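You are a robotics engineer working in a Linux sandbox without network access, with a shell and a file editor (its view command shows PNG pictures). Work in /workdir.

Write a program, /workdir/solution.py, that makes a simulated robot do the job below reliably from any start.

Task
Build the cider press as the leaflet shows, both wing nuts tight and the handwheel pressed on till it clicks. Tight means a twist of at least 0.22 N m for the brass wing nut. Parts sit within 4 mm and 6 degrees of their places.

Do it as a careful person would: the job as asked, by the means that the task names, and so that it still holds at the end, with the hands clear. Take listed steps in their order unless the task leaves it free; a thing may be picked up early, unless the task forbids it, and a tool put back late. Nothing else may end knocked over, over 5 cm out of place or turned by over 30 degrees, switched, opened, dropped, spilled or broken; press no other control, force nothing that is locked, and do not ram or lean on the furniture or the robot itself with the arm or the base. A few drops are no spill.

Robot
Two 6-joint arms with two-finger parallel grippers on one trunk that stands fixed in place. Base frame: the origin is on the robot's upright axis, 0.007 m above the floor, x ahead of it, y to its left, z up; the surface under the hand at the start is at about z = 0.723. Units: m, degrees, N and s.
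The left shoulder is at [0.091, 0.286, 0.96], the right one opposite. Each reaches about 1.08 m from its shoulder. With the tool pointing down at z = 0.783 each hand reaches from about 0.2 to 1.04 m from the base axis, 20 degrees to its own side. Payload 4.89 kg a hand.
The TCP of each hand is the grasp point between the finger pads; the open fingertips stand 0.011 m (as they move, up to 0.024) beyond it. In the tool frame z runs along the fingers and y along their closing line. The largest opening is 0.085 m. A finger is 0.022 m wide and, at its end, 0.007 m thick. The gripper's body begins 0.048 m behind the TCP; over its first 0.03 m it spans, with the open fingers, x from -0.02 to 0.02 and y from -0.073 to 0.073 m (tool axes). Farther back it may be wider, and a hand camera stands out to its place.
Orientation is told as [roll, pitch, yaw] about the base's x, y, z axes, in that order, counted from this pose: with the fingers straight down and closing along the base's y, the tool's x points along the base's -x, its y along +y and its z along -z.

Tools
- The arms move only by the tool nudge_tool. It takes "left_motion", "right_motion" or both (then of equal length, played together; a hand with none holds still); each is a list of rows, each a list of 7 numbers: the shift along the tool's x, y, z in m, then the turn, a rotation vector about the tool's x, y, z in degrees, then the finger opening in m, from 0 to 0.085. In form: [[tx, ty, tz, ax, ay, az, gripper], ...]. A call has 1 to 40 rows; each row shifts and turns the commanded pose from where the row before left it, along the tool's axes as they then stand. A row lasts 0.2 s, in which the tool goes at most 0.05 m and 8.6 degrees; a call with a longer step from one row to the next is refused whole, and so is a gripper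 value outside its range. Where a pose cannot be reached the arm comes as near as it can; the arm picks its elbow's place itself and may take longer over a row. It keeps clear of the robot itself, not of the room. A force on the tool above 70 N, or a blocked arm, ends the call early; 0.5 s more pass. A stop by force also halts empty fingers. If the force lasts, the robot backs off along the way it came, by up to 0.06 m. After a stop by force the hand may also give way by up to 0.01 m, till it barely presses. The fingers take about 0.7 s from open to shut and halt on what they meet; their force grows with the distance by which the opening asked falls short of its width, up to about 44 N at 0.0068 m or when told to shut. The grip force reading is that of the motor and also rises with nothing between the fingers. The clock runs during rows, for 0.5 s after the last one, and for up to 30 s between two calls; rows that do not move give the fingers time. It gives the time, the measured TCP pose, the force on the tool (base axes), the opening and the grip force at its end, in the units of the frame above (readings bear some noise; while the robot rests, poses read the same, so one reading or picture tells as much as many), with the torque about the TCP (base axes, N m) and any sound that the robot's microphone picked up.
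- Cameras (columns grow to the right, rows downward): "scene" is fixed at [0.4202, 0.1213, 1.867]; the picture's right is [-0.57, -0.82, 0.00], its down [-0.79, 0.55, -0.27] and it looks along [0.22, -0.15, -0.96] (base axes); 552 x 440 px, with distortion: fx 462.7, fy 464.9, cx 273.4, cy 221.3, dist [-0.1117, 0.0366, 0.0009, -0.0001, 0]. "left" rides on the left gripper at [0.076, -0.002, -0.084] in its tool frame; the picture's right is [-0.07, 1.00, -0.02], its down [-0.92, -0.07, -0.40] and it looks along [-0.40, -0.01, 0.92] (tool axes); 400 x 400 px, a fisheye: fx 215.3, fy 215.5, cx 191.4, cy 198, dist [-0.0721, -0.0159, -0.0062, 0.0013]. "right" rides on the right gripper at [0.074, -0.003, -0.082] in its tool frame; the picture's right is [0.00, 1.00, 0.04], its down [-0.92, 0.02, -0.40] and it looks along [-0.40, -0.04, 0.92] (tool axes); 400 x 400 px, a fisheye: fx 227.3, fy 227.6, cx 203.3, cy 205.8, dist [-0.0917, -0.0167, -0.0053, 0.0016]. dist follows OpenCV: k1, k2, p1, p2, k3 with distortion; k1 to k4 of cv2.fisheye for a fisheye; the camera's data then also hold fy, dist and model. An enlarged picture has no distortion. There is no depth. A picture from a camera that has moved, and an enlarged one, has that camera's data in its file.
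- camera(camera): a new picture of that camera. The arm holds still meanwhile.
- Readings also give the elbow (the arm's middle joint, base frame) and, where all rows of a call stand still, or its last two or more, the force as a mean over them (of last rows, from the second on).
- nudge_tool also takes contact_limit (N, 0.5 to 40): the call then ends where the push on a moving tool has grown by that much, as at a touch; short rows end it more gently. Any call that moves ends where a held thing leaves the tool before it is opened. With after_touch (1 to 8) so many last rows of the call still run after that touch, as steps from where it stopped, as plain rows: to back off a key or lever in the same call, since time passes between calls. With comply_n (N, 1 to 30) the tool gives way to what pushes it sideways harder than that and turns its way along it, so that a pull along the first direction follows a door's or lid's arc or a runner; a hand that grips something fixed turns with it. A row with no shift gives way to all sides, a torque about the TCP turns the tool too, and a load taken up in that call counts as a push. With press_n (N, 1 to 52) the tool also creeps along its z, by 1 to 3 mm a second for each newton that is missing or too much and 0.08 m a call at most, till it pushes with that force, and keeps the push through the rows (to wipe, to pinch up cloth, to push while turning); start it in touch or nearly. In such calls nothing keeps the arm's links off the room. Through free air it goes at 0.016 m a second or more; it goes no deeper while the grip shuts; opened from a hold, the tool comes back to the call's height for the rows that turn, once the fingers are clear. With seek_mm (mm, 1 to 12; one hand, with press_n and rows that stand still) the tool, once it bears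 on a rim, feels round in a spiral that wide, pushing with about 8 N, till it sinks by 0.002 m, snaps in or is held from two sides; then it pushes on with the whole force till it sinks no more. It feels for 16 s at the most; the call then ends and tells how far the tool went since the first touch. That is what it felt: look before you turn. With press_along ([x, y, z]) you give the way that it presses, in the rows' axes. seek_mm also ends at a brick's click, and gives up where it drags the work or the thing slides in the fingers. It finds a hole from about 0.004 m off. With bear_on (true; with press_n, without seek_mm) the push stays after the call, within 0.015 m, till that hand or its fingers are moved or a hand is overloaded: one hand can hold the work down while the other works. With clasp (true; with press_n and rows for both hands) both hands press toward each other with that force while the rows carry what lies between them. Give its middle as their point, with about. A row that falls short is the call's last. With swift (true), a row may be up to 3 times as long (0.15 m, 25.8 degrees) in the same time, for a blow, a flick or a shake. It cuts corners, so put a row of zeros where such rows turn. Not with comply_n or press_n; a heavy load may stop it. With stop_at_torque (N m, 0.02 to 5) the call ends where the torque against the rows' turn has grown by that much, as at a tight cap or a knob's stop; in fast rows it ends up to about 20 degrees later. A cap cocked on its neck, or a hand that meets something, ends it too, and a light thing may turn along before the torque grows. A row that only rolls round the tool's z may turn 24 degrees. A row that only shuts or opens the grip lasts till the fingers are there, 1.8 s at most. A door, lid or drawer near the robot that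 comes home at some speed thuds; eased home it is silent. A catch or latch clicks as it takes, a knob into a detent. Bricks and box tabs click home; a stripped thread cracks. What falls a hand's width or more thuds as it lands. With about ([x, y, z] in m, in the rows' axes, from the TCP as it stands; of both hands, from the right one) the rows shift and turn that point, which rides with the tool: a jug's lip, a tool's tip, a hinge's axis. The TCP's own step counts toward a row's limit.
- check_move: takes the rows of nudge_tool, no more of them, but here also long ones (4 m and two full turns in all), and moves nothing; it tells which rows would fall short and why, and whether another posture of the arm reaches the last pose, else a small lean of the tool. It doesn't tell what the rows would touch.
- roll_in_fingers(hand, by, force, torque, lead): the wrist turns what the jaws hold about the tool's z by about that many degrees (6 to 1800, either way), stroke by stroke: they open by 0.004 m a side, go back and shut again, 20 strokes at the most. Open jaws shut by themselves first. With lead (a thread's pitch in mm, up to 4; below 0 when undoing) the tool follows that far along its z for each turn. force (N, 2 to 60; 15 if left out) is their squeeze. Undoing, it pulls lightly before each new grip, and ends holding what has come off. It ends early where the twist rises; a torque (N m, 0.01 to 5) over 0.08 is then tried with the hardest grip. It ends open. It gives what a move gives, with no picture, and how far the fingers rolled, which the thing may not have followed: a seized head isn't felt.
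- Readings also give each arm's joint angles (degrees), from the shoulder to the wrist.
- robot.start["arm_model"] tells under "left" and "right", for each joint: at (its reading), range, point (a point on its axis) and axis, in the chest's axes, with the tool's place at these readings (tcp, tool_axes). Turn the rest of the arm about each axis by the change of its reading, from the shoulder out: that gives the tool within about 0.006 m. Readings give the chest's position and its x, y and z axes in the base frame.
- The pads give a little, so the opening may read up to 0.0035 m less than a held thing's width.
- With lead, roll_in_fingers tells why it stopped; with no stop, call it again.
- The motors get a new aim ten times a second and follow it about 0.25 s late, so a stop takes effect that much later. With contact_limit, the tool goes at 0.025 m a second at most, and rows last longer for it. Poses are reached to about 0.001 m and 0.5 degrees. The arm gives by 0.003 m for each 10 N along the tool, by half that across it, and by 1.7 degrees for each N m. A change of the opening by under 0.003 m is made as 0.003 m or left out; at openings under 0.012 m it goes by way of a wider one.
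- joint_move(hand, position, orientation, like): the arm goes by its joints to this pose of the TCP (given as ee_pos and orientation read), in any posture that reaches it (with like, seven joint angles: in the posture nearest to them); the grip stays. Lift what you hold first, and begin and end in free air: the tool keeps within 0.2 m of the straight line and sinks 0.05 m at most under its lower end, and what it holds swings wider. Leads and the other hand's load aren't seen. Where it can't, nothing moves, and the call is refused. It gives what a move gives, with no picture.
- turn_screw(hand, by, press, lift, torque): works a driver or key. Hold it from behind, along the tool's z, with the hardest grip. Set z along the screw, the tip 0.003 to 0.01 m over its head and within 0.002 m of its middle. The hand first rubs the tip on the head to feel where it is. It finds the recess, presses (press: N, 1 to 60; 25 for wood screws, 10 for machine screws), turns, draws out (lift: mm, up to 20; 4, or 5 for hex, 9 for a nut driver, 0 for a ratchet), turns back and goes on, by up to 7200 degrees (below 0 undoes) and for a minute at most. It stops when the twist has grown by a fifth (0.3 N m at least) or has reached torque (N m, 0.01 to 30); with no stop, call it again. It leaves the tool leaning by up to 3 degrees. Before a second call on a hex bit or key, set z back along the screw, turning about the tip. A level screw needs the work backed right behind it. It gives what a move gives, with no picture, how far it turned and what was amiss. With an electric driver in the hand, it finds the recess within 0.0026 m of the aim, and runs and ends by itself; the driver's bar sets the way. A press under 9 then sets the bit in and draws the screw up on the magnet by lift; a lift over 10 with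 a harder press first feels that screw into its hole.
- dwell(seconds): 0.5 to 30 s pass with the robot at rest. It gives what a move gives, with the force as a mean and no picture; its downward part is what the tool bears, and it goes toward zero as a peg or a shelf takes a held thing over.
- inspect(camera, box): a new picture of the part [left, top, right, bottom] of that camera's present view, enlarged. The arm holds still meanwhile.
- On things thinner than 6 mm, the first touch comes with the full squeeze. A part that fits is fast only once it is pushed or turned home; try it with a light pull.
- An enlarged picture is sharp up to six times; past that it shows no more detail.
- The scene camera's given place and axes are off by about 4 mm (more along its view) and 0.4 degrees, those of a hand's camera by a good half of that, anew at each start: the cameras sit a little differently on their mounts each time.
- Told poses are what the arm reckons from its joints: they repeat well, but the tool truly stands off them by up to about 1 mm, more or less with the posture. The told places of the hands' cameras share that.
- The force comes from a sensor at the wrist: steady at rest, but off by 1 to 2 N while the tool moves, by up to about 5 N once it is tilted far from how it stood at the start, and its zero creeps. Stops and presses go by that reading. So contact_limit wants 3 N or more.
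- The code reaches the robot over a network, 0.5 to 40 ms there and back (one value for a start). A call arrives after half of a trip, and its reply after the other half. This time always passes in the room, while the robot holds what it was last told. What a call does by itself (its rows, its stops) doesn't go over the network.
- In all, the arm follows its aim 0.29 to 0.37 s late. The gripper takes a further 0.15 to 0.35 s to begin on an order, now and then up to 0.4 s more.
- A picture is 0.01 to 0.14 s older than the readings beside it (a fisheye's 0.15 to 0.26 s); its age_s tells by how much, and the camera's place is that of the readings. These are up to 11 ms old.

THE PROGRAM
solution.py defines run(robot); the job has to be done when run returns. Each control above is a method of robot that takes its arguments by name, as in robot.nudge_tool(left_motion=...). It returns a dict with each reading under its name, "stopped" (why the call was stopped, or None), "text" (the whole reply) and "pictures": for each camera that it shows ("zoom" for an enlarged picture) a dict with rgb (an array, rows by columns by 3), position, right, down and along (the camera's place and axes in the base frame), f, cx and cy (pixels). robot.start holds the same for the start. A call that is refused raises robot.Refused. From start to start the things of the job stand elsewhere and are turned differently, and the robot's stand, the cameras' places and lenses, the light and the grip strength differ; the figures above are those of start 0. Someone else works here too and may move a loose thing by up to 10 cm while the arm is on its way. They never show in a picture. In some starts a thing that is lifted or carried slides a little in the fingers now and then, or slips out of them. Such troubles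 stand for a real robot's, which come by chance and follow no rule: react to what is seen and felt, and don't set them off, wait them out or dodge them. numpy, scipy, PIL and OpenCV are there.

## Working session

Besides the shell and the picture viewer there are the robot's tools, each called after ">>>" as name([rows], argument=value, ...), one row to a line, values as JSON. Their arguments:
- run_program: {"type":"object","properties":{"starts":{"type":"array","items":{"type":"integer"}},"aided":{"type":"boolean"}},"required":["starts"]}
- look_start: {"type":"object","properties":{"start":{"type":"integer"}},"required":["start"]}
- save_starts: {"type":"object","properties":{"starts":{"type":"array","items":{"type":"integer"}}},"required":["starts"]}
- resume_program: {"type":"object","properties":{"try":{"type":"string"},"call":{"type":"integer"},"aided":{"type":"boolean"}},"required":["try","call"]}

Start 0 reads:
t: 0.0
left_ee_pos: [0.6527, 0.4195, 1.0572]
left_orientation: [-0.1, -0.1, -0.1]
left_wrist_force: [0.2, -0.1, -0.1]
left_wrist_torque: [0.0, 0.03, 0.0]
left_width: 0.0851
left_finger_force: 0.0
left_joint angles: [-13.0, 12.6, 0.0, 88.6, 101.2, 89.9, -13.1]
left_elbow: [0.152, 0.434, 1.375]
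right_ee_pos: [0.6973, -0.268, 1.0103]
right_orientation: [0.0, 0.0, 0.0]
right_wrist_force: [0.1, 0.1, 0.0]
right_wrist_torque: [-0.01, 0.01, 0.0]
right_width: 0.0851
right_finger_force: 0.0
right_joint angles: [1.6, 22.4, 0.0, 82.4, 104.9, 90.0, 1.6]
right_elbow: [0.222, -0.4079, 1.3529]
chest position: [0.0, -0.0001, 0.9599]
chest axes: [[1.0, 0.0002, 0.0], [-0.0002, 1.0, 0.0], [0.0, 0.0, 1.0]]
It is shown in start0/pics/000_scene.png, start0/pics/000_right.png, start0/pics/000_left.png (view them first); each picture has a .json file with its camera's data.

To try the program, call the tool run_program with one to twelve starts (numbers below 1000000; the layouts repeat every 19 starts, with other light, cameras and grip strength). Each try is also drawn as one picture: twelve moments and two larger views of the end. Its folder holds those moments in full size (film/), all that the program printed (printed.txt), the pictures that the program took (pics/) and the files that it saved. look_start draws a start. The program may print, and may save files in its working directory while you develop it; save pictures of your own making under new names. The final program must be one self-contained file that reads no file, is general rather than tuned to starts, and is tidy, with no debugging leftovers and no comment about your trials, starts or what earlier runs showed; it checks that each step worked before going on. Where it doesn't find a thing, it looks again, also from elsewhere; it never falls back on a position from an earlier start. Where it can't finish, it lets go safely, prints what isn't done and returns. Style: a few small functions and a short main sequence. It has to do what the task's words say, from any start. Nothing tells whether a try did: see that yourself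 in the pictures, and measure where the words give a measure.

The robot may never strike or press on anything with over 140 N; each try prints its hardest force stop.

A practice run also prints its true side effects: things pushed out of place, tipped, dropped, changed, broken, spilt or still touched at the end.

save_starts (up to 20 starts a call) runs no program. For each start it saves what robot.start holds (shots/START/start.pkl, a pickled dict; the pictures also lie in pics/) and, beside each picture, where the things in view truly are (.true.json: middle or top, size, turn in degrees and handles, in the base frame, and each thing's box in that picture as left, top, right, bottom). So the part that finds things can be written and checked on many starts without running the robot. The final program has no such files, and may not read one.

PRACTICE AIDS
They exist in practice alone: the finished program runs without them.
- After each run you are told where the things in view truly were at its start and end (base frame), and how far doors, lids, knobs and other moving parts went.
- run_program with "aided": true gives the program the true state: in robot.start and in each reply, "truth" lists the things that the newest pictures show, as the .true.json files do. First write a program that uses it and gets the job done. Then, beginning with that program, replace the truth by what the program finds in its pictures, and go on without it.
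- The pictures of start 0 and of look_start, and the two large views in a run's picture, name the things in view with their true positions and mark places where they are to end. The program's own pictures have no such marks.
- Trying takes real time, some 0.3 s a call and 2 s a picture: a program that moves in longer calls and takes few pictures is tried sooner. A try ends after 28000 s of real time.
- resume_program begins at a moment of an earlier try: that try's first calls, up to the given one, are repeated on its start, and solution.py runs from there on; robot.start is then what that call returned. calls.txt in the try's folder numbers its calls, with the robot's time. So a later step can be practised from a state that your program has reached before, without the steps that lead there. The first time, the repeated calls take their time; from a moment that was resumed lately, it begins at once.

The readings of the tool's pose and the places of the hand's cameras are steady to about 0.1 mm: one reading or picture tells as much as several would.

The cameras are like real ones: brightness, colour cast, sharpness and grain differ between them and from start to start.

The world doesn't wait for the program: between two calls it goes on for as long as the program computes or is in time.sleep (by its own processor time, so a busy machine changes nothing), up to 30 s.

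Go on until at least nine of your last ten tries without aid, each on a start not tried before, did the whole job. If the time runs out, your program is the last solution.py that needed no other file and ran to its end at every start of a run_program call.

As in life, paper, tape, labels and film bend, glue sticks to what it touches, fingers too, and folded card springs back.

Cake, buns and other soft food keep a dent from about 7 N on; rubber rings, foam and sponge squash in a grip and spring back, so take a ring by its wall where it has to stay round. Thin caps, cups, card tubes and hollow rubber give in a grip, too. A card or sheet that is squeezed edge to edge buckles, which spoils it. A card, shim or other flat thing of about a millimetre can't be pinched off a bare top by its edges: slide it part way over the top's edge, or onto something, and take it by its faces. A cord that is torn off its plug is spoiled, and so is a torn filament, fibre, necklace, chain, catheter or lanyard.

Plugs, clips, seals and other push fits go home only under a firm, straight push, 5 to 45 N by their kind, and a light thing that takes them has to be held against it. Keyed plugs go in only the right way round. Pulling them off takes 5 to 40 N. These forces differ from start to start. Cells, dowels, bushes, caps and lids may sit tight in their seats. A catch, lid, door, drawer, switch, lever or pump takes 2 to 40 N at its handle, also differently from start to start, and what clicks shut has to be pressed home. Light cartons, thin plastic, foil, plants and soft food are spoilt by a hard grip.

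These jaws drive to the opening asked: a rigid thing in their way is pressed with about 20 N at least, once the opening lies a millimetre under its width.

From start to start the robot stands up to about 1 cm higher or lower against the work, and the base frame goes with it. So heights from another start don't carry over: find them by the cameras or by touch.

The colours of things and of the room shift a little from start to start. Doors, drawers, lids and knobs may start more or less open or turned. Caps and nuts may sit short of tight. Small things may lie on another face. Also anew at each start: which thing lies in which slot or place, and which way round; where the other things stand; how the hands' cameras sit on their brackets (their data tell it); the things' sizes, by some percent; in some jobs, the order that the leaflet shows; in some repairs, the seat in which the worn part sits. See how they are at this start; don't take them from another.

```bash
cd /workdir; ls -laR . | head -50; cat start0/pics/*.json; nproc; free -g; python3 -c "import cv2, numpy, scipy; print(cv2.__version__, numpy.__version__, scipy.__version__)"
```

```text
.:
total 16
drwxr-xr-x  4 agent agent 4096 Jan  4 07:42 .
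drwxr-xr-x 22 root  root  4096 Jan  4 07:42 ..
drwxr-xr-x  2 agent agent 4096 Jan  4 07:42 pics
drwxr-xr-x  3 agent agent 4096 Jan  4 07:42 start0

./pics:
total 8
drwxr-xr-x 2 agent agent 4096 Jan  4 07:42 .
drwxr-xr-x 4 agent agent 4096 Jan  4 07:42 ..

./start0:
total 12
drwxr-xr-x 3 agent agent 4096 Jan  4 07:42 .
drwxr-xr-x 4 agent agent 4096 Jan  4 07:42 ..
drwxr-xr-x 2 agent agent 4096 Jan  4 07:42 pics

./start0/pics:
total 860
drwxr-xr-x 2 agent agent   4096 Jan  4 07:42 .
drwxr-xr-x 3 agent agent   4096 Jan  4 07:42 ..
-rw-r--r-- 1 agent agent    277 Jan  1  1970 000_left.json
-rw-r--r-- 1 agent agent 223965 Jan  1  1970 000_left.png
-rw-r--r-- 1 agent agent    279 Jan  1  1970 000_right.json
-rw-r--r-- 1 agent agent 259398 Jan  1  1970 000_right.png
-rw-r--r-- 1 agent agent    277 Jan  1  1970 000_scene.json
-rw-r--r-- 1 agent agent 370730 Jan  1  1970 000_scene.png
{"position": [0.5759, 0.4191, 1.1404], "right": [0.0693, 0.9973, 0.0221], "down": [0.9152, -0.0723, 0.3967], "along": [0.3973, -0.0073, -0.9177], "f": 215.3, "cx": 191.4, "cy": 198.0, "fy": 215.5, "dist": [-0.0721, -0.0159, -0.0062, 0.0013], "model": "fisheye", "age_s": 0.197}{"position": [0.6232, -0.2714, 1.0923], "right": [-0.0021, 0.9993, -0.0395], "down": [0.9162, 0.0177, 0.4003], "along": [0.4007, -0.0353, -0.9156], "f": 227.3, "cx": 203.3, "cy": 205.8, "fy": 227.6, "dist": [-0.0917, -0.0167, -0.0053, 0.0016], "model": "fisheye", "age_s": 0.213}{"position": [0.4202, 0.1213, 1.867], "right": [-0.5689, -0.8224, 0.0], "down": [-0.7924, 0.5481, -0.2679], "along": [0.2203, -0.1524, -0.9635], "f": 462.7, "cx": 273.4, "cy": 221.3, "fy": 464.9, "dist": [-0.1117, 0.0366, 0.0009, -0.0001, 0], "model": "radial", "age_s": 0.046}2
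               total        used        free      shared  buff/cache   available
Mem:               3           0           3           0           0           3
Swap:              0           0           0
4.12.0 2.3.5 1.16.1
```

View /workdir/start0/pics/000_scene.png

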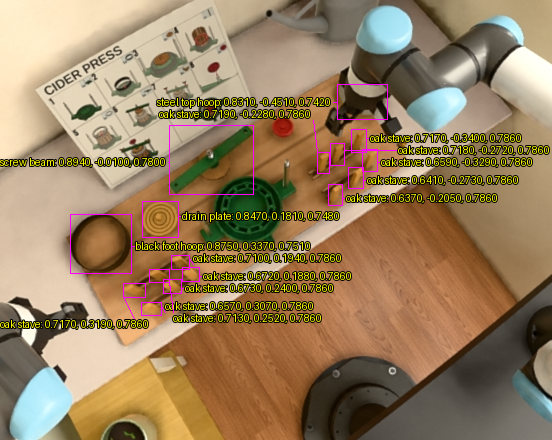

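View /workdir/start0/pics/000_right.png

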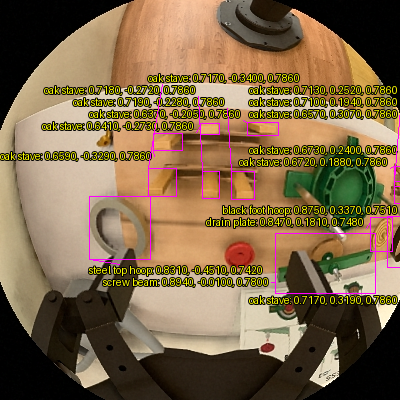

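View /workdir/start0/pics/000_left.png

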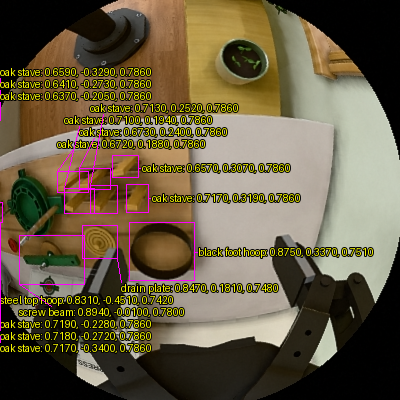

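>>> save_starts(starts=[0,1,2,3,4,5,6,7,8,9,10,11,12,13,14,15,16,17,18,19])

```text
shots/0: start.pkl, pics/000_scene.true.json, pics/000_right.true.json, pics/000_left.true.json
shots/1: start.pkl, pics/000_scene.true.json, pics/000_right.true.json, pics/000_left.true.json
shots/2: start.pkl, pics/000_scene.true.json, pics/000_right.true.json, pics/000_left.true.json
shots/3: start.pkl, pics/000_scene.true.json, pics/000_right.true.json, pics/000_left.true.json
shots/4: start.pkl, pics/000_scene.true.json, pics/000_right.true.json, pics/000_left.true.json
shots/5: start.pkl, pics/000_scene.true.json, pics/000_right.true.json, pics/000_left.true.json
shots/6: start.pkl, pics/000_scene.true.json, pics/000_right.true.json, pics/000_left.true.json
shots/7: start.pkl, pics/000_scene.true.json, pics/000_right.true.json, pics/000_left.true.json
shots/8: start.pkl, pics/000_scene.true.json, pics/000_right.true.json, pics/000_left.true.json
shots/9: start.pkl, pics/000_scene.true.json, pics/000_right.true.json, pics/000_left.true.json
shots/10: start.pkl, pics/000_scene.true.json, pics/000_right.true.json, pics/000_left.true.json
shots/11: start.pkl, pics/000_scene.true.json, pics/000_right.true.json, pics/000_left.true.json
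shots/12: start.pkl, pics/000_scene.true.json, pics/000_right.true.json, pics/000_left.true.json
shots/13: start.pkl, pics/000_scene.true.json, pics/000_right.true.json, pics/000_left.true.json
shots/14: start.pkl, pics/000_scene.true.json, pics/000_right.true.json, pics/000_left.true.json
shots/15: start.pkl, pics/000_scene.true.json, pics/000_right.true.json, pics/000_left.true.json
shots/16: start.pkl, pics/000_scene.true.json, pics/000_right.true.json, pics/000_left.true.json
shots/17: start.pkl, pics/000_scene.true.json, pics/000_right.true.json, pics/000_left.true.json
shots/18: start.pkl, pics/000_scene.true.json, pics/000_right.true.json, pics/000_left.true.json
shots/19: start.pkl, pics/000_scene.true.json, pics/000_right.true.json, pics/000_left.true.json
```

```bash
cd /workdir; ls -R shots/0; cat shots/0/pics/000_scene.true.json; echo; python3 -c "
import pickle
d=pickle.load(open('shots/0/start.pkl','rb'))
for k,v in d.items():
    if k=='pictures':
        for c,p in v.items(): print(c,{a:(b if a!='rgb' else b.shape) for a,b in p.items()})
    else: print(k,':',v)
"
```

```text
shots/0:
pics
start.pkl

shots/0/pics:
000_left.json
000_left.png
000_left.true.json
000_right.json
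000_right.png
000_right.true.json
000_scene.json
000_scene.png
000_scene.true.json
{"time_s": 0.0, "things": [{"name": "drain plate", "centre": [0.847, 0.181, 0.748], "size": [0.092, 0.092, 0.026], "yaw": -119.0, "tilt": 0, "foot_top_z": [0.734, 0.761], "box": [142, 201, 178, 237]}, {"name": "black foot hoop", "centre": [0.875, 0.337, 0.751], "size": [0.144, 0.144, 0.033], "yaw": -79.0, "tilt": 0, "foot_top_z": [0.734, 0.768], "box": [70, 214, 131, 273]}, {"name": "steel top hoop", "centre": [0.831, -0.451, 0.742], "size": [0.134, 0.134, 0.017], "yaw": -153.0, "tilt": 9, "foot_top_z": [0.719, 0.765], "box": [337, 84, 387, 119]}, {"name": "screw beam", "centre": [0.894, -0.01, 0.78], "size": [0.253, 0.09, 0.091], "yaw": -84.0, "tilt": 0, "foot_top_z": [0.734, 0.825], "box": [169, 125, 253, 194]}, {"name": "oak stave", "centre": [0.672, 0.188, 0.786], "size": [0.021, 0.01, 0.102], "yaw": 89.0, "tilt": 0, "foot_top_z": [0.734, 0.837], "box": [182, 267, 199, 281]}, {"name": "oak stave", "centre": [0.673, 0.24, 0.786], "size": [0.021, 0.01, 0.102], "yaw": 88.0, "tilt": 0, "foot_top_z": [0.734, 0.837], "box": [163, 279, 181, 293]}, {"name": "oak stave", "centre": [0.657, 0.307, 0.786], "size": [0.021, 0.01, 0.102], "yaw": -87.0, "tilt": 0, "foot_top_z": [0.734, 0.837], "box": [141, 302, 161, 315]}, {"name": "oak stave", "centre": [0.71, 0.194, 0.786], "size": [0.021, 0.01, 0.102], "yaw": -107.0, "tilt": 0, "foot_top_z": [0.734, 0.837], "box": [171, 255, 189, 269]}, {"name": "oak stave", "centre": [0.713, 0.252, 0.786], "size": [0.021, 0.01, 0.102], "yaw": 76.0, "tilt": 0, "foot_top_z": [0.734, 0.837], "box": [149, 269, 169, 282]}, {"name": "oak stave", "centre": [0.717, 0.319, 0.786], "size": [0.021, 0.01, 0.102], "yaw": 82.0, "tilt": 0, "foot_top_z": [0.734, 0.837], "box": [123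, 283, 145, 297]}, {"name": "oak stave", "centre": [0.637, -0.205, 0.786], "size": [0.021, 0.01, 0.102], "yaw": 93.0, "tilt": 0, "foot_top_z": [0.734, 0.837], "box": [328, 184, 342, 205]}, {"name": "oak stave", "centre": [0.641, -0.273, 0.786], "size": [0.021, 0.01, 0.102], "yaw": 92.0, "tilt": 0, "foot_top_z": [0.734, 0.837], "box": [348, 167, 363, 188]}, {"name": "oak stave", "centre": [0.659, -0.329, 0.786], "size": [0.021, 0.01, 0.102], "yaw": 89.0, "tilt": 0, "foot_top_z": [0.734, 0.837], "box": [362, 149, 377, 171]}, {"name": "oak stave", "centre": [0.719, -0.228, 0.786], "size": [0.021, 0.01, 0.102], "yaw": 90.0, "tilt": 0, "foot_top_z": [0.734, 0.837], "box": [317, 152, 329, 173]}, {"name": "oak stave", "centre": [0.718, -0.272, 0.786], "size": [0.021, 0.01, 0.102], "yaw": 85.0, "tilt": 0, "foot_top_z": [0.734, 0.837], "box": [330, 143, 344, 165]}, {"name": "oak stave", "centre": [0.717, -0.34, 0.786], "size": [0.021, 0.01, 0.102], "yaw": 92.0, "tilt": 0, "foot_top_z": [0.734, 0.837], "box": [351, 129, 366, 152]}]}
stopped : None
text : t: 0.0
left_ee_pos: [0.6527, 0.4195, 1.0572]
left_orientation: [-0.1, -0.1, -0.1]
left_wrist_force: [0.2, -0.1, -0.1]
left_wrist_torque: [0.0, 0.03, 0.0]
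left_width: 0.0851
left_finger_force: 0.0
left_joint angles: [-13.0, 12.6, 0.0, 88.6, 101.2, 89.9, -13.1]
left_elbow: [0.152, 0.434, 1.375]
right_ee_pos: [0.6973, -0.268, 1.0103]
right_orientation: [0.0, 0.0, 0.0]
right_wrist_force: [0.1, 0.1, 0.0]
right_wrist_torque: [-0.01, 0.01, 0.0]
right_width: 0.0851
right_finger_force: 0.0
right_joint angles: [1.6, 22.4, 0.0, 82.4, 104.9, 90.0, 1.6]
right_elbow: [0.222, -0.4079, 1.3529]
chest position: [0.0, -0.0001, 0.9599]
chest axes: [[1.0, 0.0002, 0.0], [-0.0002, 1.0, 0.0], [0.0, 0.0, 1.0]]
t : 0.0
left_ee_pos : [0.6527, 0.4195, 1.0572]
left_orientation : [-0.1, -0.1, -0.1]
left_wrist_force : [0.2, -0.1, -0.1]
left_wrist_torque : [0.0, 0.03, 0.0]
left_width : 0.0851
left_finger_force : 0.0
left_joint angles : [-13.0, 12.6, 0.0, 88.6, 101.2, 89.9, -13.1]
left_elbow : [0.152, 0.434, 1.375]
right_ee_pos : [0.6973, -0.268, 1.0103]
right_orientation : [0.0, 0.0, 0.0]
right_wrist_force : [0.1, 0.1, 0.0]
right_wrist_torque : [-0.01, 0.01, 0.0]
right_width : 0.0851
right_finger_force : 0.0
right_joint angles : [1.6, 22.4, 0.0, 82.4, 104.9, 90.0, 1.6]
right_elbow : [0.222, -0.4079, 1.3529]
chest position : [0.0, -0.0001, 0.9599]
chest axes : [[1.0, 0.0002, 0.0], [-0.0002, 1.0, 0.0], [0.0, 0.0, 1.0]]
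scene {'position': array([0.4202, 0.1213, 1.867 ]), 'right': array([-0.5689, -0.8224,  0.    ]), 'down': array([-0.7924,  0.5481, -0.2679]), 'along': array([ 0.2203, -0.1524, -0.9635]), 'f': 462.7, 'cx': 273.4, 'cy': 221.3, 'fy': 464.9, 'dist': array([-1.117e-01,  3.660e-02,  9.000e-04, -1.000e-04,  0.000e+00]), 'model': 'radial', 'age_s': 0.046, 'rgb': (440, 552, 3)}
right {'position': array([ 0.6232, -0.2714,  1.0923]), 'right': array([-0.0021,  0.9993, -0.0395]), 'down': array([0.9162, 0.0177, 0.4003]), 'along': array([ 0.4007, -0.0353, -0.9156]), 'f': 227.3, 'cx': 203.3, 'cy': 205.8, 'fy': 227.6, 'dist': array([-0.0917, -0.0167, -0.0053,  0.0016]), 'model': 'fisheye', 'age_s': 0.213, 'rgb': (400, 400, 3)}
left {'position': array([0.5759, 0.4191, 1.1404]), 'right': array([0.0693, 0.9973, 0.0221]), 'down': array([ 0.9152, -0.0723,  0.3967]), 'along': array([ 0.3973, -0.0073, -0.9177]), 'f': 215.3, 'cx': 191.4, 'cy': 198.0, 'fy': 215.5, 'dist': array([-0.0721, -0.0159, -0.0062,  0.0013]), 'model': 'fisheye', 'age_s': 0.197, 'rgb': (400, 400, 3)}
arm_model : {'left': {'at': [-13.04, 12.56, 0.01, 88.58, 101.22, 89.9, -13.14], 'range': [[-170.0, 170.0], [-95.0, 112.0], [0.0, 0.0], [2.0, 164.0], [-66.0, 273.0], [-170.0, 170.0], [-175.0, 175.0]], 'point': [[0.06, 0.42, 0.0], [0.0911, 0.2856, 0.0], [0.0911, 0.2856, 0.0], [0.1516, 0.434, 0.4148], [0.5263, 0.5208, 0.3391], [0.555, 0.3971, 0.3391], [0.6526, 0.4195, 0.2392]], 'axis': [[0.0, 0.0, -1.0], [-0.2257, 0.9742, 0.0], [0.0, 0.0, 0.0], [-0.2257, 0.9742, 0.0], [0.2257, -0.9742, 0.0], [0.9742, 0.2257, 0.0014], [-0.0018, 0.0013, 1.0]], 'slides': [False, False, False, False, False, False, False], 'tcp': [0.6528, 0.4194, 0.0972], 'tool_axes': [[-1.0, 0.0017, -0.0018], [0.0017, 1.0, -0.0013], [0.0018, -0.0013, -1.0]]}, 'right':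 {'at': [1.58, 22.43, 0.0, 82.43, 104.9, 89.96, 1.57], 'range': [[-170.0, 170.0], [-95.0, 112.0], [0.0, 0.0], [2.0, 164.0], [-66.0, 273.0], [-170.0, 170.0], [-175.0, 175.0]], 'point': [[0.06, -0.42, 0.0], [0.0562, -0.2821, 0.0], [0.0562, -0.2821, 0.0], [0.2219, -0.4085, 0.3928], [0.6007, -0.3981, 0.2923], [0.5972, -0.2711, 0.2923], [0.6972, -0.2683, 0.1924]], 'axis': [[0.0, 0.0, 1.0], [-0.0276, 0.9996, 0.0], [0.0, 0.0, 0.0], [-0.0276, 0.9996, 0.0], [0.0276, -0.9996, 0.0], [-0.9996, -0.0276, -0.0007], [0.0007, 0.0007, -1.0]], 'slides': [False, False, False, False, False, False, False], 'tcp': [0.6973, -0.2682, 0.0503], 'tool_axes': [[-1.0, -0.0002, -0.0007], [-0.0002, 1.0, 0.0007], [0.0007, 0.0007, -1.0]]}}
```

```bash
cd /workdir; mkdir -p v; python3 -c "
import pickle, numpy as np, cv2
for g in range(0,20,4):
    ims=[]
    for s in range(g,g+4):
        d=pickle.load(open(f'shots/{s}/start.pkl','rb'))
        im=d['pictures']['scene']['rgb']
        print(s, im.shape, d['pictures']['scene']['position'], d['pictures']['scene']['f'], d['left_ee_pos'], d['right_ee_pos'], d['chest position'], d['pictures']['left']['rgb'].shape, d['pictures']['left']['f'], d['pictures']['left']['model'])
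        ims.append(cv2.resize(im,(828,660),interpolation=cv2.INTER_CUBIC))
    m=np.vstack([np.hstack(ims[:2]),np.hstack(ims[2:])])
    cv2.imwrite(f'v/sc{g}.png',m[:,:,::-1])
"
```

```text
0 (440, 552, 3) [0.4202 0.1213 1.867 ] 462.7 [0.6527, 0.4195, 1.0572] [0.6973, -0.268, 1.0103] [0.0, -0.0001, 0.9599] (400, 400, 3) 215.3 fisheye
1 (440, 552, 3) [0.4721 0.4322 1.8637] 440.9 [0.4885, 0.5595, 1.0789] [0.5572, -0.0613, 1.0437] [0.0, -0.0002, 0.96] (400, 400, 3) 227.0 fisheye
2 (440, 552, 3) [0.5409 0.443  1.8525] 435.2 [0.5, 0.3278, 0.9993] [0.5994, -0.1119, 1.0769] [-0.0001, -0.0, 0.9599] (400, 400, 3) 223.8 fisheye
3 (440, 552, 3) [ 0.1976 -0.5276  1.4632] 536.4 [0.6601, 0.4664, 1.0427] [0.5584, -0.0523, 1.0866] [-0.0001, -0.0001, 0.96] (400, 400, 3) 234.2 fisheye
4 (440, 552, 3) [0.5426 0.0632 1.9782] 452.6 [0.5973, 0.4847, 1.074] [0.5507, -0.1066, 1.0199] [0.0, -0.0001, 0.96] (400, 400, 3) 207.4 fisheye
5 (440, 552, 3) [0.5389 0.1091 1.9251] 477.0 [0.423, 0.4434, 1.084] [0.5601, -0.0148, 1.0043] [-0.0, 0.0002, 0.9598] (400, 400, 3) 224.4 fisheye
6 (440, 552, 3) [ 0.4399 -0.273   1.8729] 484.9 [0.6356, 0.2894, 1.0789] [0.5379, -0.1568, 1.0213] [-0.0, -0.0, 0.96] (400, 400, 3) 218.2 fisheye
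7 (440, 552, 3) [ 5.2340e-01 -1.9000e-03  1.9857e+00] 478.1 [0.6163, 0.4081, 1.0223] [0.4338, -0.5417, 1.0423] [-0.0, 0.0001, 0.96] (400, 400, 3) 226.5 fisheye
8 (440, 552, 3) [0.4101 0.5994 1.6426] 391.4 [0.5228, 0.404, 1.0487] [0.5566, -0.0668, 1.0954] [0.0, -0.0, 0.9601] (400, 400, 3) 217.6 fisheye
9 (440, 552, 3) [0.5469 0.7175 1.7053] 454.6 [0.5307, 0.3791, 1.0364] [0.5576, -0.0535, 1.069] [-0.0001, -0.0, 0.9602] (400, 400, 3) 218.1 fisheye
10 (440, 552, 3) [ 0.0966 -0.6464  1.4582] 498.1 [0.624, 0.3797, 1.0047] [0.5487, -0.1131, 1.0789] [-0.0001, -0.0, 0.9601] (400, 400, 3) 232.4 fisheye
11 (440, 552, 3) [0.4639 0.2546 1.8593] 429.5 [0.5028, 0.4092, 1.0125] [0.5939, -0.114, 1.0023] [-0.0, 0.0002, 0.9599] (400, 400, 3) 230.2 fisheye
12 (440, 552, 3) [0.5543 0.1071 1.9236] 461.6 [0.6259, 0.2874, 1.0701] [0.5448, -0.1329, 1.0401] [-0.0001, -0.0001, 0.96] (400, 400, 3) 225.5 fisheye
13 (440, 552, 3) [ 0.5006 -0.0035  1.9017] 431.3 [0.6368, 0.4528, 1.0931] [0.56, -0.0259, 1.0925] [0.0, -0.0, 0.9599] (400, 400, 3) 221.2 fisheye
14 (440, 552, 3) [0.5343 0.0863 1.9073] 465.0 [0.5219, 0.4172, 1.005] [0.5579, -0.0509, 1.0778] [-0.0001, -0.0001, 0.9601] (400, 400, 3) 210.5 fisheye
15 (440, 552, 3) [0.4934 0.2404 1.9515] 507.2 [0.5097, 0.4519, 1.1034] [0.5602, -0.0068, 1.0145] [0.0, -0.0, 0.96] (400, 400, 3) 216.9 fisheye
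16 (440, 552, 3) [0.4934 0.1067 1.8972] 425.9 [0.5523, 0.587, 1.0249] [0.6123, -0.0525, 1.0029] [-0.0001, -0.0001, 0.9599] (400, 400, 3) 215.4 fisheye
17 (440, 552, 3) [ 0.5054 -0.1357  1.9022] 442.2 [0.4938, 0.4583, 1.0929] [0.5598, -0.0285, 1.0775] [-0.0001, 0.0, 0.9601] (400, 400, 3) 232.5 fisheye
18 (440, 552, 3) [0.4229 0.5904 1.6832] 448.6 [0.5488, 0.3672, 1.0466] [0.5359, -0.164, 1.055] [-0.0002, -0.0001, 0.9601] (400, 400, 3) 215.0 fisheye
19 (440, 552, 3) [ 0.357  -0.2487  2.2149] 558.2 [0.613, 0.2891, 0.9854] [0.5305, -0.1817, 1.0777] [0.0001, -0.0, 0.9602] (400, 400, 3) 227.4 fisheye
```

View /workdir/v/sc0.png

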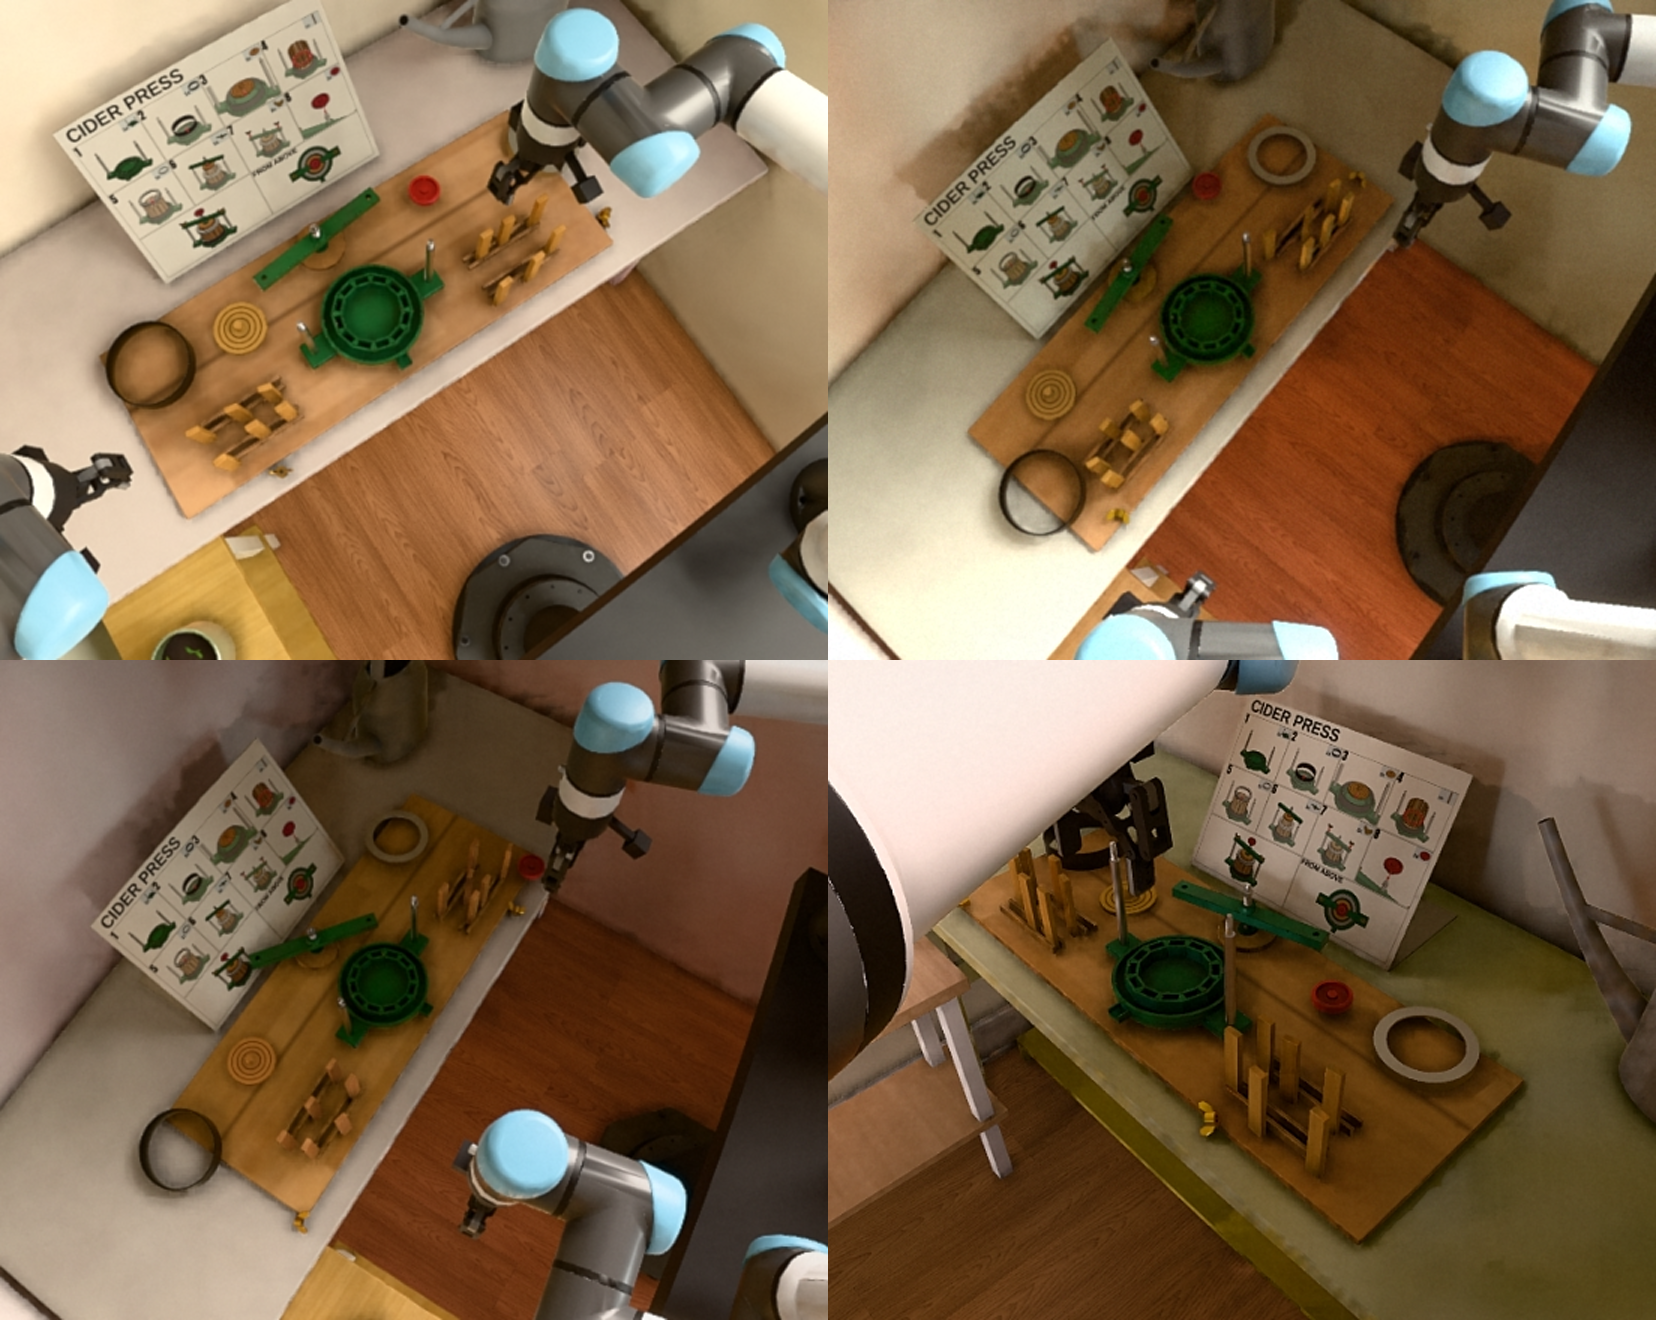

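```bash
cd /workdir; python3 -c "
import pickle, numpy as np, cv2, json
ims=[]
for s in range(4,20):
    d=pickle.load(open(f'shots/{s}/start.pkl','rb'))
    ims.append(cv2.resize(d['pictures']['scene']['rgb'],(480,383),interpolation=cv2.INTER_AREA))
m=np.vstack([np.hstack(ims[i:i+4]) for i in range(0,16,4)])
cv2.imwrite('v/all.png',m[:,:,::-1])
for s in range(20):
    th={}
    for c in ['scene','left','right']:
        for t in json.load(open(f'shots/{s}/pics/000_{c}.true.json'))['things']:
            th[(t['name'],tuple(t['centre']))]=t
    print('---',s, sum(k[0]=='oak stave' for k in th))
    first=True
    for k,t in th.items():
        if t['name']=='oak stave':
            if not first and t['tilt']==0: continue
            first=False
        print('  ',t['name'],t['centre'],t['size'],t['yaw'],t['tilt'],t['foot_top_z'],{a:b for a,b in t.items() if a not in ('name','centre','size','yaw','tilt','foot_top_z','box')} or '')
"
```

```text
--- 0 12
   drain plate [0.847, 0.181, 0.748] [0.092, 0.092, 0.026] -119.0 0 [0.734, 0.761] 
   black foot hoop [0.875, 0.337, 0.751] [0.144, 0.144, 0.033] -79.0 0 [0.734, 0.768] 
   steel top hoop [0.831, -0.451, 0.742] [0.134, 0.134, 0.017] -153.0 9 [0.719, 0.765] 
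   screw beam [0.894, -0.01, 0.78] [0.253, 0.09, 0.091] -84.0 0 [0.734, 0.825] 
   oak stave [0.672, 0.188, 0.786] [0.021, 0.01, 0.102] 89.0 0 [0.734, 0.837] 
--- 1 12
   drain plate [0.909, 0.45, 0.748] [0.091, 0.091, 0.026] 53.0 0 [0.735, 0.761] 
   black foot hoop [0.8, 0.584, 0.752] [0.142, 0.142, 0.033] -47.0 0 [0.735, 0.768] 
   steel top hoop [0.882, -0.18, 0.743] [0.133, 0.133, 0.016] 95.0 0 [0.735, 0.752] 
   screw beam [0.939, 0.197, 0.78] [0.251, 0.089, 0.09] 98.0 0 [0.735, 0.825] 
   oak stave [0.712, 0.373, 0.786] [0.021, 0.01, 0.101] 89.0 0 [0.735, 0.837] 
--- 2 12
   drain plate [0.953, 0.299, 0.76] [0.088, 0.088, 0.025] -19.0 0 [0.748, 0.773] 
   black foot hoop [0.975, 0.492, 0.761] [0.138, 0.138, 0.032] -54.0 7 [0.733, 0.788] 
   steel top hoop [0.947, -0.233, 0.755] [0.129, 0.129, 0.016] 35.0 0 [0.748, 0.763] 
   screw beam [0.963, 0.056, 0.791] [0.243, 0.086, 0.087] 49.0 0 [0.748, 0.834] 
   oak stave [0.761, 0.263, 0.797] [0.021, 0.009, 0.098] -93.0 0 [0.748, 0.846] 
--- 3 12
   drain plate [0.848, 0.276, 0.746] [0.089, 0.089, 0.026] 165.0 0 [0.734, 0.759] 
   black foot hoop [0.907, 0.444, 0.75] [0.14, 0.14, 0.032] 121.0 0 [0.734, 0.766] 
   steel top hoop [0.869, -0.239, 0.742] [0.131, 0.131, 0.016] -21.0 0 [0.734, 0.75] 
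   screw beam [0.904, 0.081, 0.778] [0.247, 0.088, 0.088] 99.0 0 [0.734, 0.822] 
   oak stave [0.7, 0.277, 0.783] [0.021, 0.01, 0.1] 85.0 0 [0.734, 0.833] 
--- 4 12
   drain plate [0.936, 0.233, 0.762] [0.091, 0.091, 0.026] 140.0 0 [0.749, 0.775] 
   black foot hoop [0.976, 0.469, 0.762] [0.142, 0.142, 0.033] -113.0 7 [0.735, 0.789] 
   steel top hoop [0.869, -0.407, 0.757] [0.133, 0.133, 0.016] -43.0 10 [0.733, 0.78] 
   screw beam [0.941, 0.028, 0.794] [0.25, 0.089, 0.09] 86.0 0 [0.749, 0.839] 
   oak stave [0.751, 0.244, 0.8] [0.021, 0.01, 0.101] 84.0 0 [0.749, 0.85] 
--- 5 12
   drain plate [0.854, 0.359, 0.753] [0.091, 0.091, 0.026] 42.0 0 [0.74, 0.766] 
   black foot hoop [0.88, 0.552, 0.756] [0.143, 0.143, 0.033] 3.0 0 [0.74, 0.773] 
   steel top hoop [0.884, -0.29, 0.746] [0.134, 0.134, 0.017] 76.0 8 [0.726, 0.767] 
   screw beam [0.912, 0.178, 0.785] [0.252, 0.089, 0.09] -75.0 0 [0.74, 0.83] 
   oak stave [0.687, 0.349, 0.791] [0.021, 0.01, 0.102] 95.0 0 [0.74, 0.842] 
--- 6 12
   drain plate [0.884, 0.163, 0.745] [0.091, 0.091, 0.026] -151.0 0 [0.732, 0.758] 
   black foot hoop [0.898, 0.368, 0.749] [0.143, 0.143, 0.033] 127.0 0 [0.732, 0.765] 
   steel top hoop [0.831, -0.464, 0.741] [0.133, 0.133, 0.016] 74.0 0 [0.732, 0.749] 
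   screw beam [0.929, -0.031, 0.777] [0.252, 0.089, 0.09] 84.0 0 [0.732, 0.822] 
   oak stave [0.708, 0.132, 0.783] [0.021, 0.01, 0.102] 85.0 0 [0.732, 0.834] 
--- 7 12
   drain plate [0.975, 0.255, 0.764] [0.088, 0.088, 0.025] -168.0 0 [0.751, 0.776] 
   black foot hoop [1.002, 0.408, 0.767] [0.138, 0.138, 0.032] -110.0 0 [0.751, 0.783] 
   steel top hoop [0.941, -0.298, 0.759] [0.129, 0.129, 0.016] -64.0 0 [0.751, 0.767] 
   screw beam [1.014, 0.03, 0.794] [0.244, 0.086, 0.087] -77.0 0 [0.751, 0.838] 
   oak stave [0.811, 0.268, 0.8] [0.021, 0.009, 0.098] 86.0 0 [0.751, 0.849] 
--- 8 12
   drain plate [0.911, 0.287, 0.761] [0.09, 0.09, 0.026] -95.0 0 [0.748, 0.774] 
   black foot hoop [1.01, 0.451, 0.761] [0.141, 0.141, 0.032] -95.0 7 [0.734, 0.789] 
   steel top hoop [0.886, -0.13, 0.756] [0.131, 0.131, 0.016] -66.0 0 [0.748, 0.764] 
   screw beam [0.964, 0.062, 0.792] [0.248, 0.088, 0.089] 86.0 0 [0.748, 0.837] 
   oak stave [0.739, 0.282, 0.798] [0.021, 0.01, 0.1] 91.0 0 [0.748, 0.848] 
--- 9 12
   drain plate [0.863, 0.278, 0.753] [0.092, 0.092, 0.027] 119.0 0 [0.74, 0.767] 
   black foot hoop [0.935, 0.454, 0.757] [0.145, 0.145, 0.033] -21.0 0 [0.74, 0.774] 
   steel top hoop [0.872, -0.335, 0.749] [0.135, 0.135, 0.017] -41.0 0 [0.74, 0.757] 
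   screw beam [0.927, 0.058, 0.786] [0.255, 0.09, 0.091] -109.0 0 [0.74, 0.832] 
   oak stave [0.728, 0.286, 0.792] [0.022, 0.01, 0.103] 84.0 0 [0.74, 0.843] 
--- 10 12
   drain plate [0.897, 0.167, 0.764] [0.089, 0.089, 0.025] 54.0 0 [0.751, 0.776] 
   black foot hoop [0.905, 0.365, 0.764] [0.139, 0.139, 0.032] 79.0 7 [0.739, 0.79] 
   steel top hoop [0.724, -0.497, 0.756] [0.13, 0.13, 0.016] -134.0 8 [0.736, 0.776] 
   screw beam [0.915, -0.052, 0.795] [0.245, 0.087, 0.088] 64.0 0 [0.751, 0.839] 
   oak stave [0.724, 0.138, 0.801] [0.021, 0.009, 0.099] 84.0 0 [0.751, 0.85] 
--- 11 12
   drain plate [0.819, 0.331, 0.75] [0.09, 0.09, 0.026] 57.0 0 [0.737, 0.763] 
   black foot hoop [0.905, 0.505, 0.753] [0.141, 0.141, 0.033] 97.0 9 [0.725, 0.78] 
   steel top hoop [0.905, -0.197, 0.746] [0.132, 0.132, 0.016] -166.0 0 [0.737, 0.754] 
   screw beam [0.86, 0.132, 0.782] [0.249, 0.088, 0.089] -105.0 0 [0.737, 0.826] 
   oak stave [0.64, 0.344, 0.788] [0.021, 0.01, 0.101] 96.0 0 [0.737, 0.838] 
--- 12 12
   drain plate [0.853, 0.143, 0.753] [0.093, 0.093, 0.027] -72.0 0 [0.74, 0.766] 
   black foot hoop [0.863, 0.389, 0.756] [0.145, 0.145, 0.033] 38.0 0 [0.74, 0.773] 
   steel top hoop [0.863, -0.379, 0.748] [0.136, 0.136, 0.017] 17.0 0 [0.74, 0.756] 
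   screw beam [0.921, -0.046, 0.785] [0.256, 0.091, 0.092] -90.0 0 [0.74, 0.831] 
   oak stave [0.694, 0.178, 0.791] [0.022, 0.01, 0.103] 86.0 0 [0.74, 0.843] 
--- 13 12
   drain plate [0.807, 0.354, 0.752] [0.091, 0.091, 0.026] 26.0 0 [0.739, 0.765] 
   black foot hoop [0.783, 0.565, 0.753] [0.142, 0.142, 0.033] -46.0 7 [0.724, 0.781] 
   steel top hoop [0.846, -0.224, 0.747] [0.133, 0.133, 0.016] 158.0 0 [0.739, 0.755] 
   screw beam [0.879, 0.129, 0.784] [0.25, 0.089, 0.09] 104.0 0 [0.739, 0.829] 
   oak stave [0.634, 0.31, 0.79] [0.021, 0.01, 0.101] 77.0 0 [0.739, 0.84] 
--- 14 12
   drain plate [0.923, 0.386, 0.749] [0.09, 0.09, 0.026] -127.0 0 [0.736, 0.762] 
   black foot hoop [0.861, 0.616, 0.749] [0.141, 0.141, 0.033] 163.0 7 [0.722, 0.777] 
   steel top hoop [1.041, -0.209, 0.742] [0.132, 0.132, 0.016] -171.0 8 [0.72, 0.763] 
   screw beam [0.991, 0.195, 0.78] [0.249, 0.088, 0.089] 122.0 0 [0.736, 0.825] 
   oak stave [0.772, 0.345, 0.786] [0.021, 0.01, 0.101] -85.0 0 [0.736, 0.836] 
--- 15 12
   drain plate [0.841, 0.34, 0.76] [0.092, 0.092, 0.026] 21.0 0 [0.747, 0.773] 
   black foot hoop [0.815, 0.546, 0.764] [0.144, 0.144, 0.033] 150.0 0 [0.747, 0.78] 
   steel top hoop [0.887, -0.259, 0.755] [0.134, 0.134, 0.017] -138.0 0 [0.747, 0.764] 
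   screw beam [0.903, 0.129, 0.792] [0.254, 0.09, 0.091] -85.0 0 [0.747, 0.838] 
   oak stave [0.664, 0.328, 0.798] [0.021, 0.01, 0.102] 92.0 0 [0.747, 0.85] 
--- 16 12
   drain plate [0.885, 0.411, 0.76] [0.087, 0.087, 0.025] -72.0 0 [0.748, 0.773] 
   black foot hoop [0.918, 0.611, 0.763] [0.136, 0.136, 0.031] -40.0 0 [0.748, 0.779] 
   steel top hoop [0.988, -0.159, 0.755] [0.127, 0.127, 0.016] -70.0 9 [0.736, 0.774] 
   screw beam [0.978, 0.231, 0.791] [0.241, 0.085, 0.086] -93.0 0 [0.748, 0.834] 
   oak stave [0.727, 0.386, 0.796] [0.02, 0.009, 0.097] -74.0 0 [0.748, 0.845] 
--- 17 12
   drain plate [0.867, 0.377, 0.75] [0.089, 0.089, 0.025] -170.0 0 [0.737, 0.762] 
   black foot hoop [0.849, 0.568, 0.75] [0.139, 0.139, 0.032] -23.0 7 [0.723, 0.776] 
   steel top hoop [0.848, -0.287, 0.745] [0.13, 0.13, 0.016] 24.0 0 [0.737, 0.753] 
   screw beam [0.899, 0.142, 0.781] [0.245, 0.087, 0.088] -71.0 0 [0.737, 0.825] 
   oak stave [0.668, 0.324, 0.786] [0.021, 0.009, 0.099] 95.0 0 [0.737, 0.836] 
--- 18 12
   drain plate [0.904, 0.253, 0.756] [0.09, 0.09, 0.026] 126.0 0 [0.743, 0.769] 
   black foot hoop [0.993, 0.402, 0.756] [0.141, 0.141, 0.033] -131.0 7 [0.729, 0.783] 
   steel top hoop [0.913, -0.418, 0.751] [0.132, 0.132, 0.016] -13.0 0 [0.743, 0.76] 
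   screw beam [0.986, -0.016, 0.788] [0.249, 0.088, 0.089] -59.0 0 [0.743, 0.832] 
   oak stave [0.74, 0.172, 0.794] [0.021, 0.01, 0.101] 83.0 0 [0.743, 0.844] 
--- 19 12
   drain plate [0.847, 0.181, 0.748] [0.092, 0.092, 0.026] -119.0 0 [0.734, 0.761] 
   black foot hoop [0.875, 0.337, 0.751] [0.144, 0.144, 0.033] -79.0 0 [0.734, 0.768] 
   steel top hoop [0.83, -0.452, 0.742] [0.134, 0.134, 0.017] -153.0 9 [0.719, 0.765] 
   screw beam [0.894, -0.01, 0.78] [0.253, 0.09, 0.091] -84.0 0 [0.734, 0.825] 
   oak stave [0.672, 0.188, 0.786] [0.021, 0.01, 0.102] 89.0 0 [0.734, 0.837] 
```

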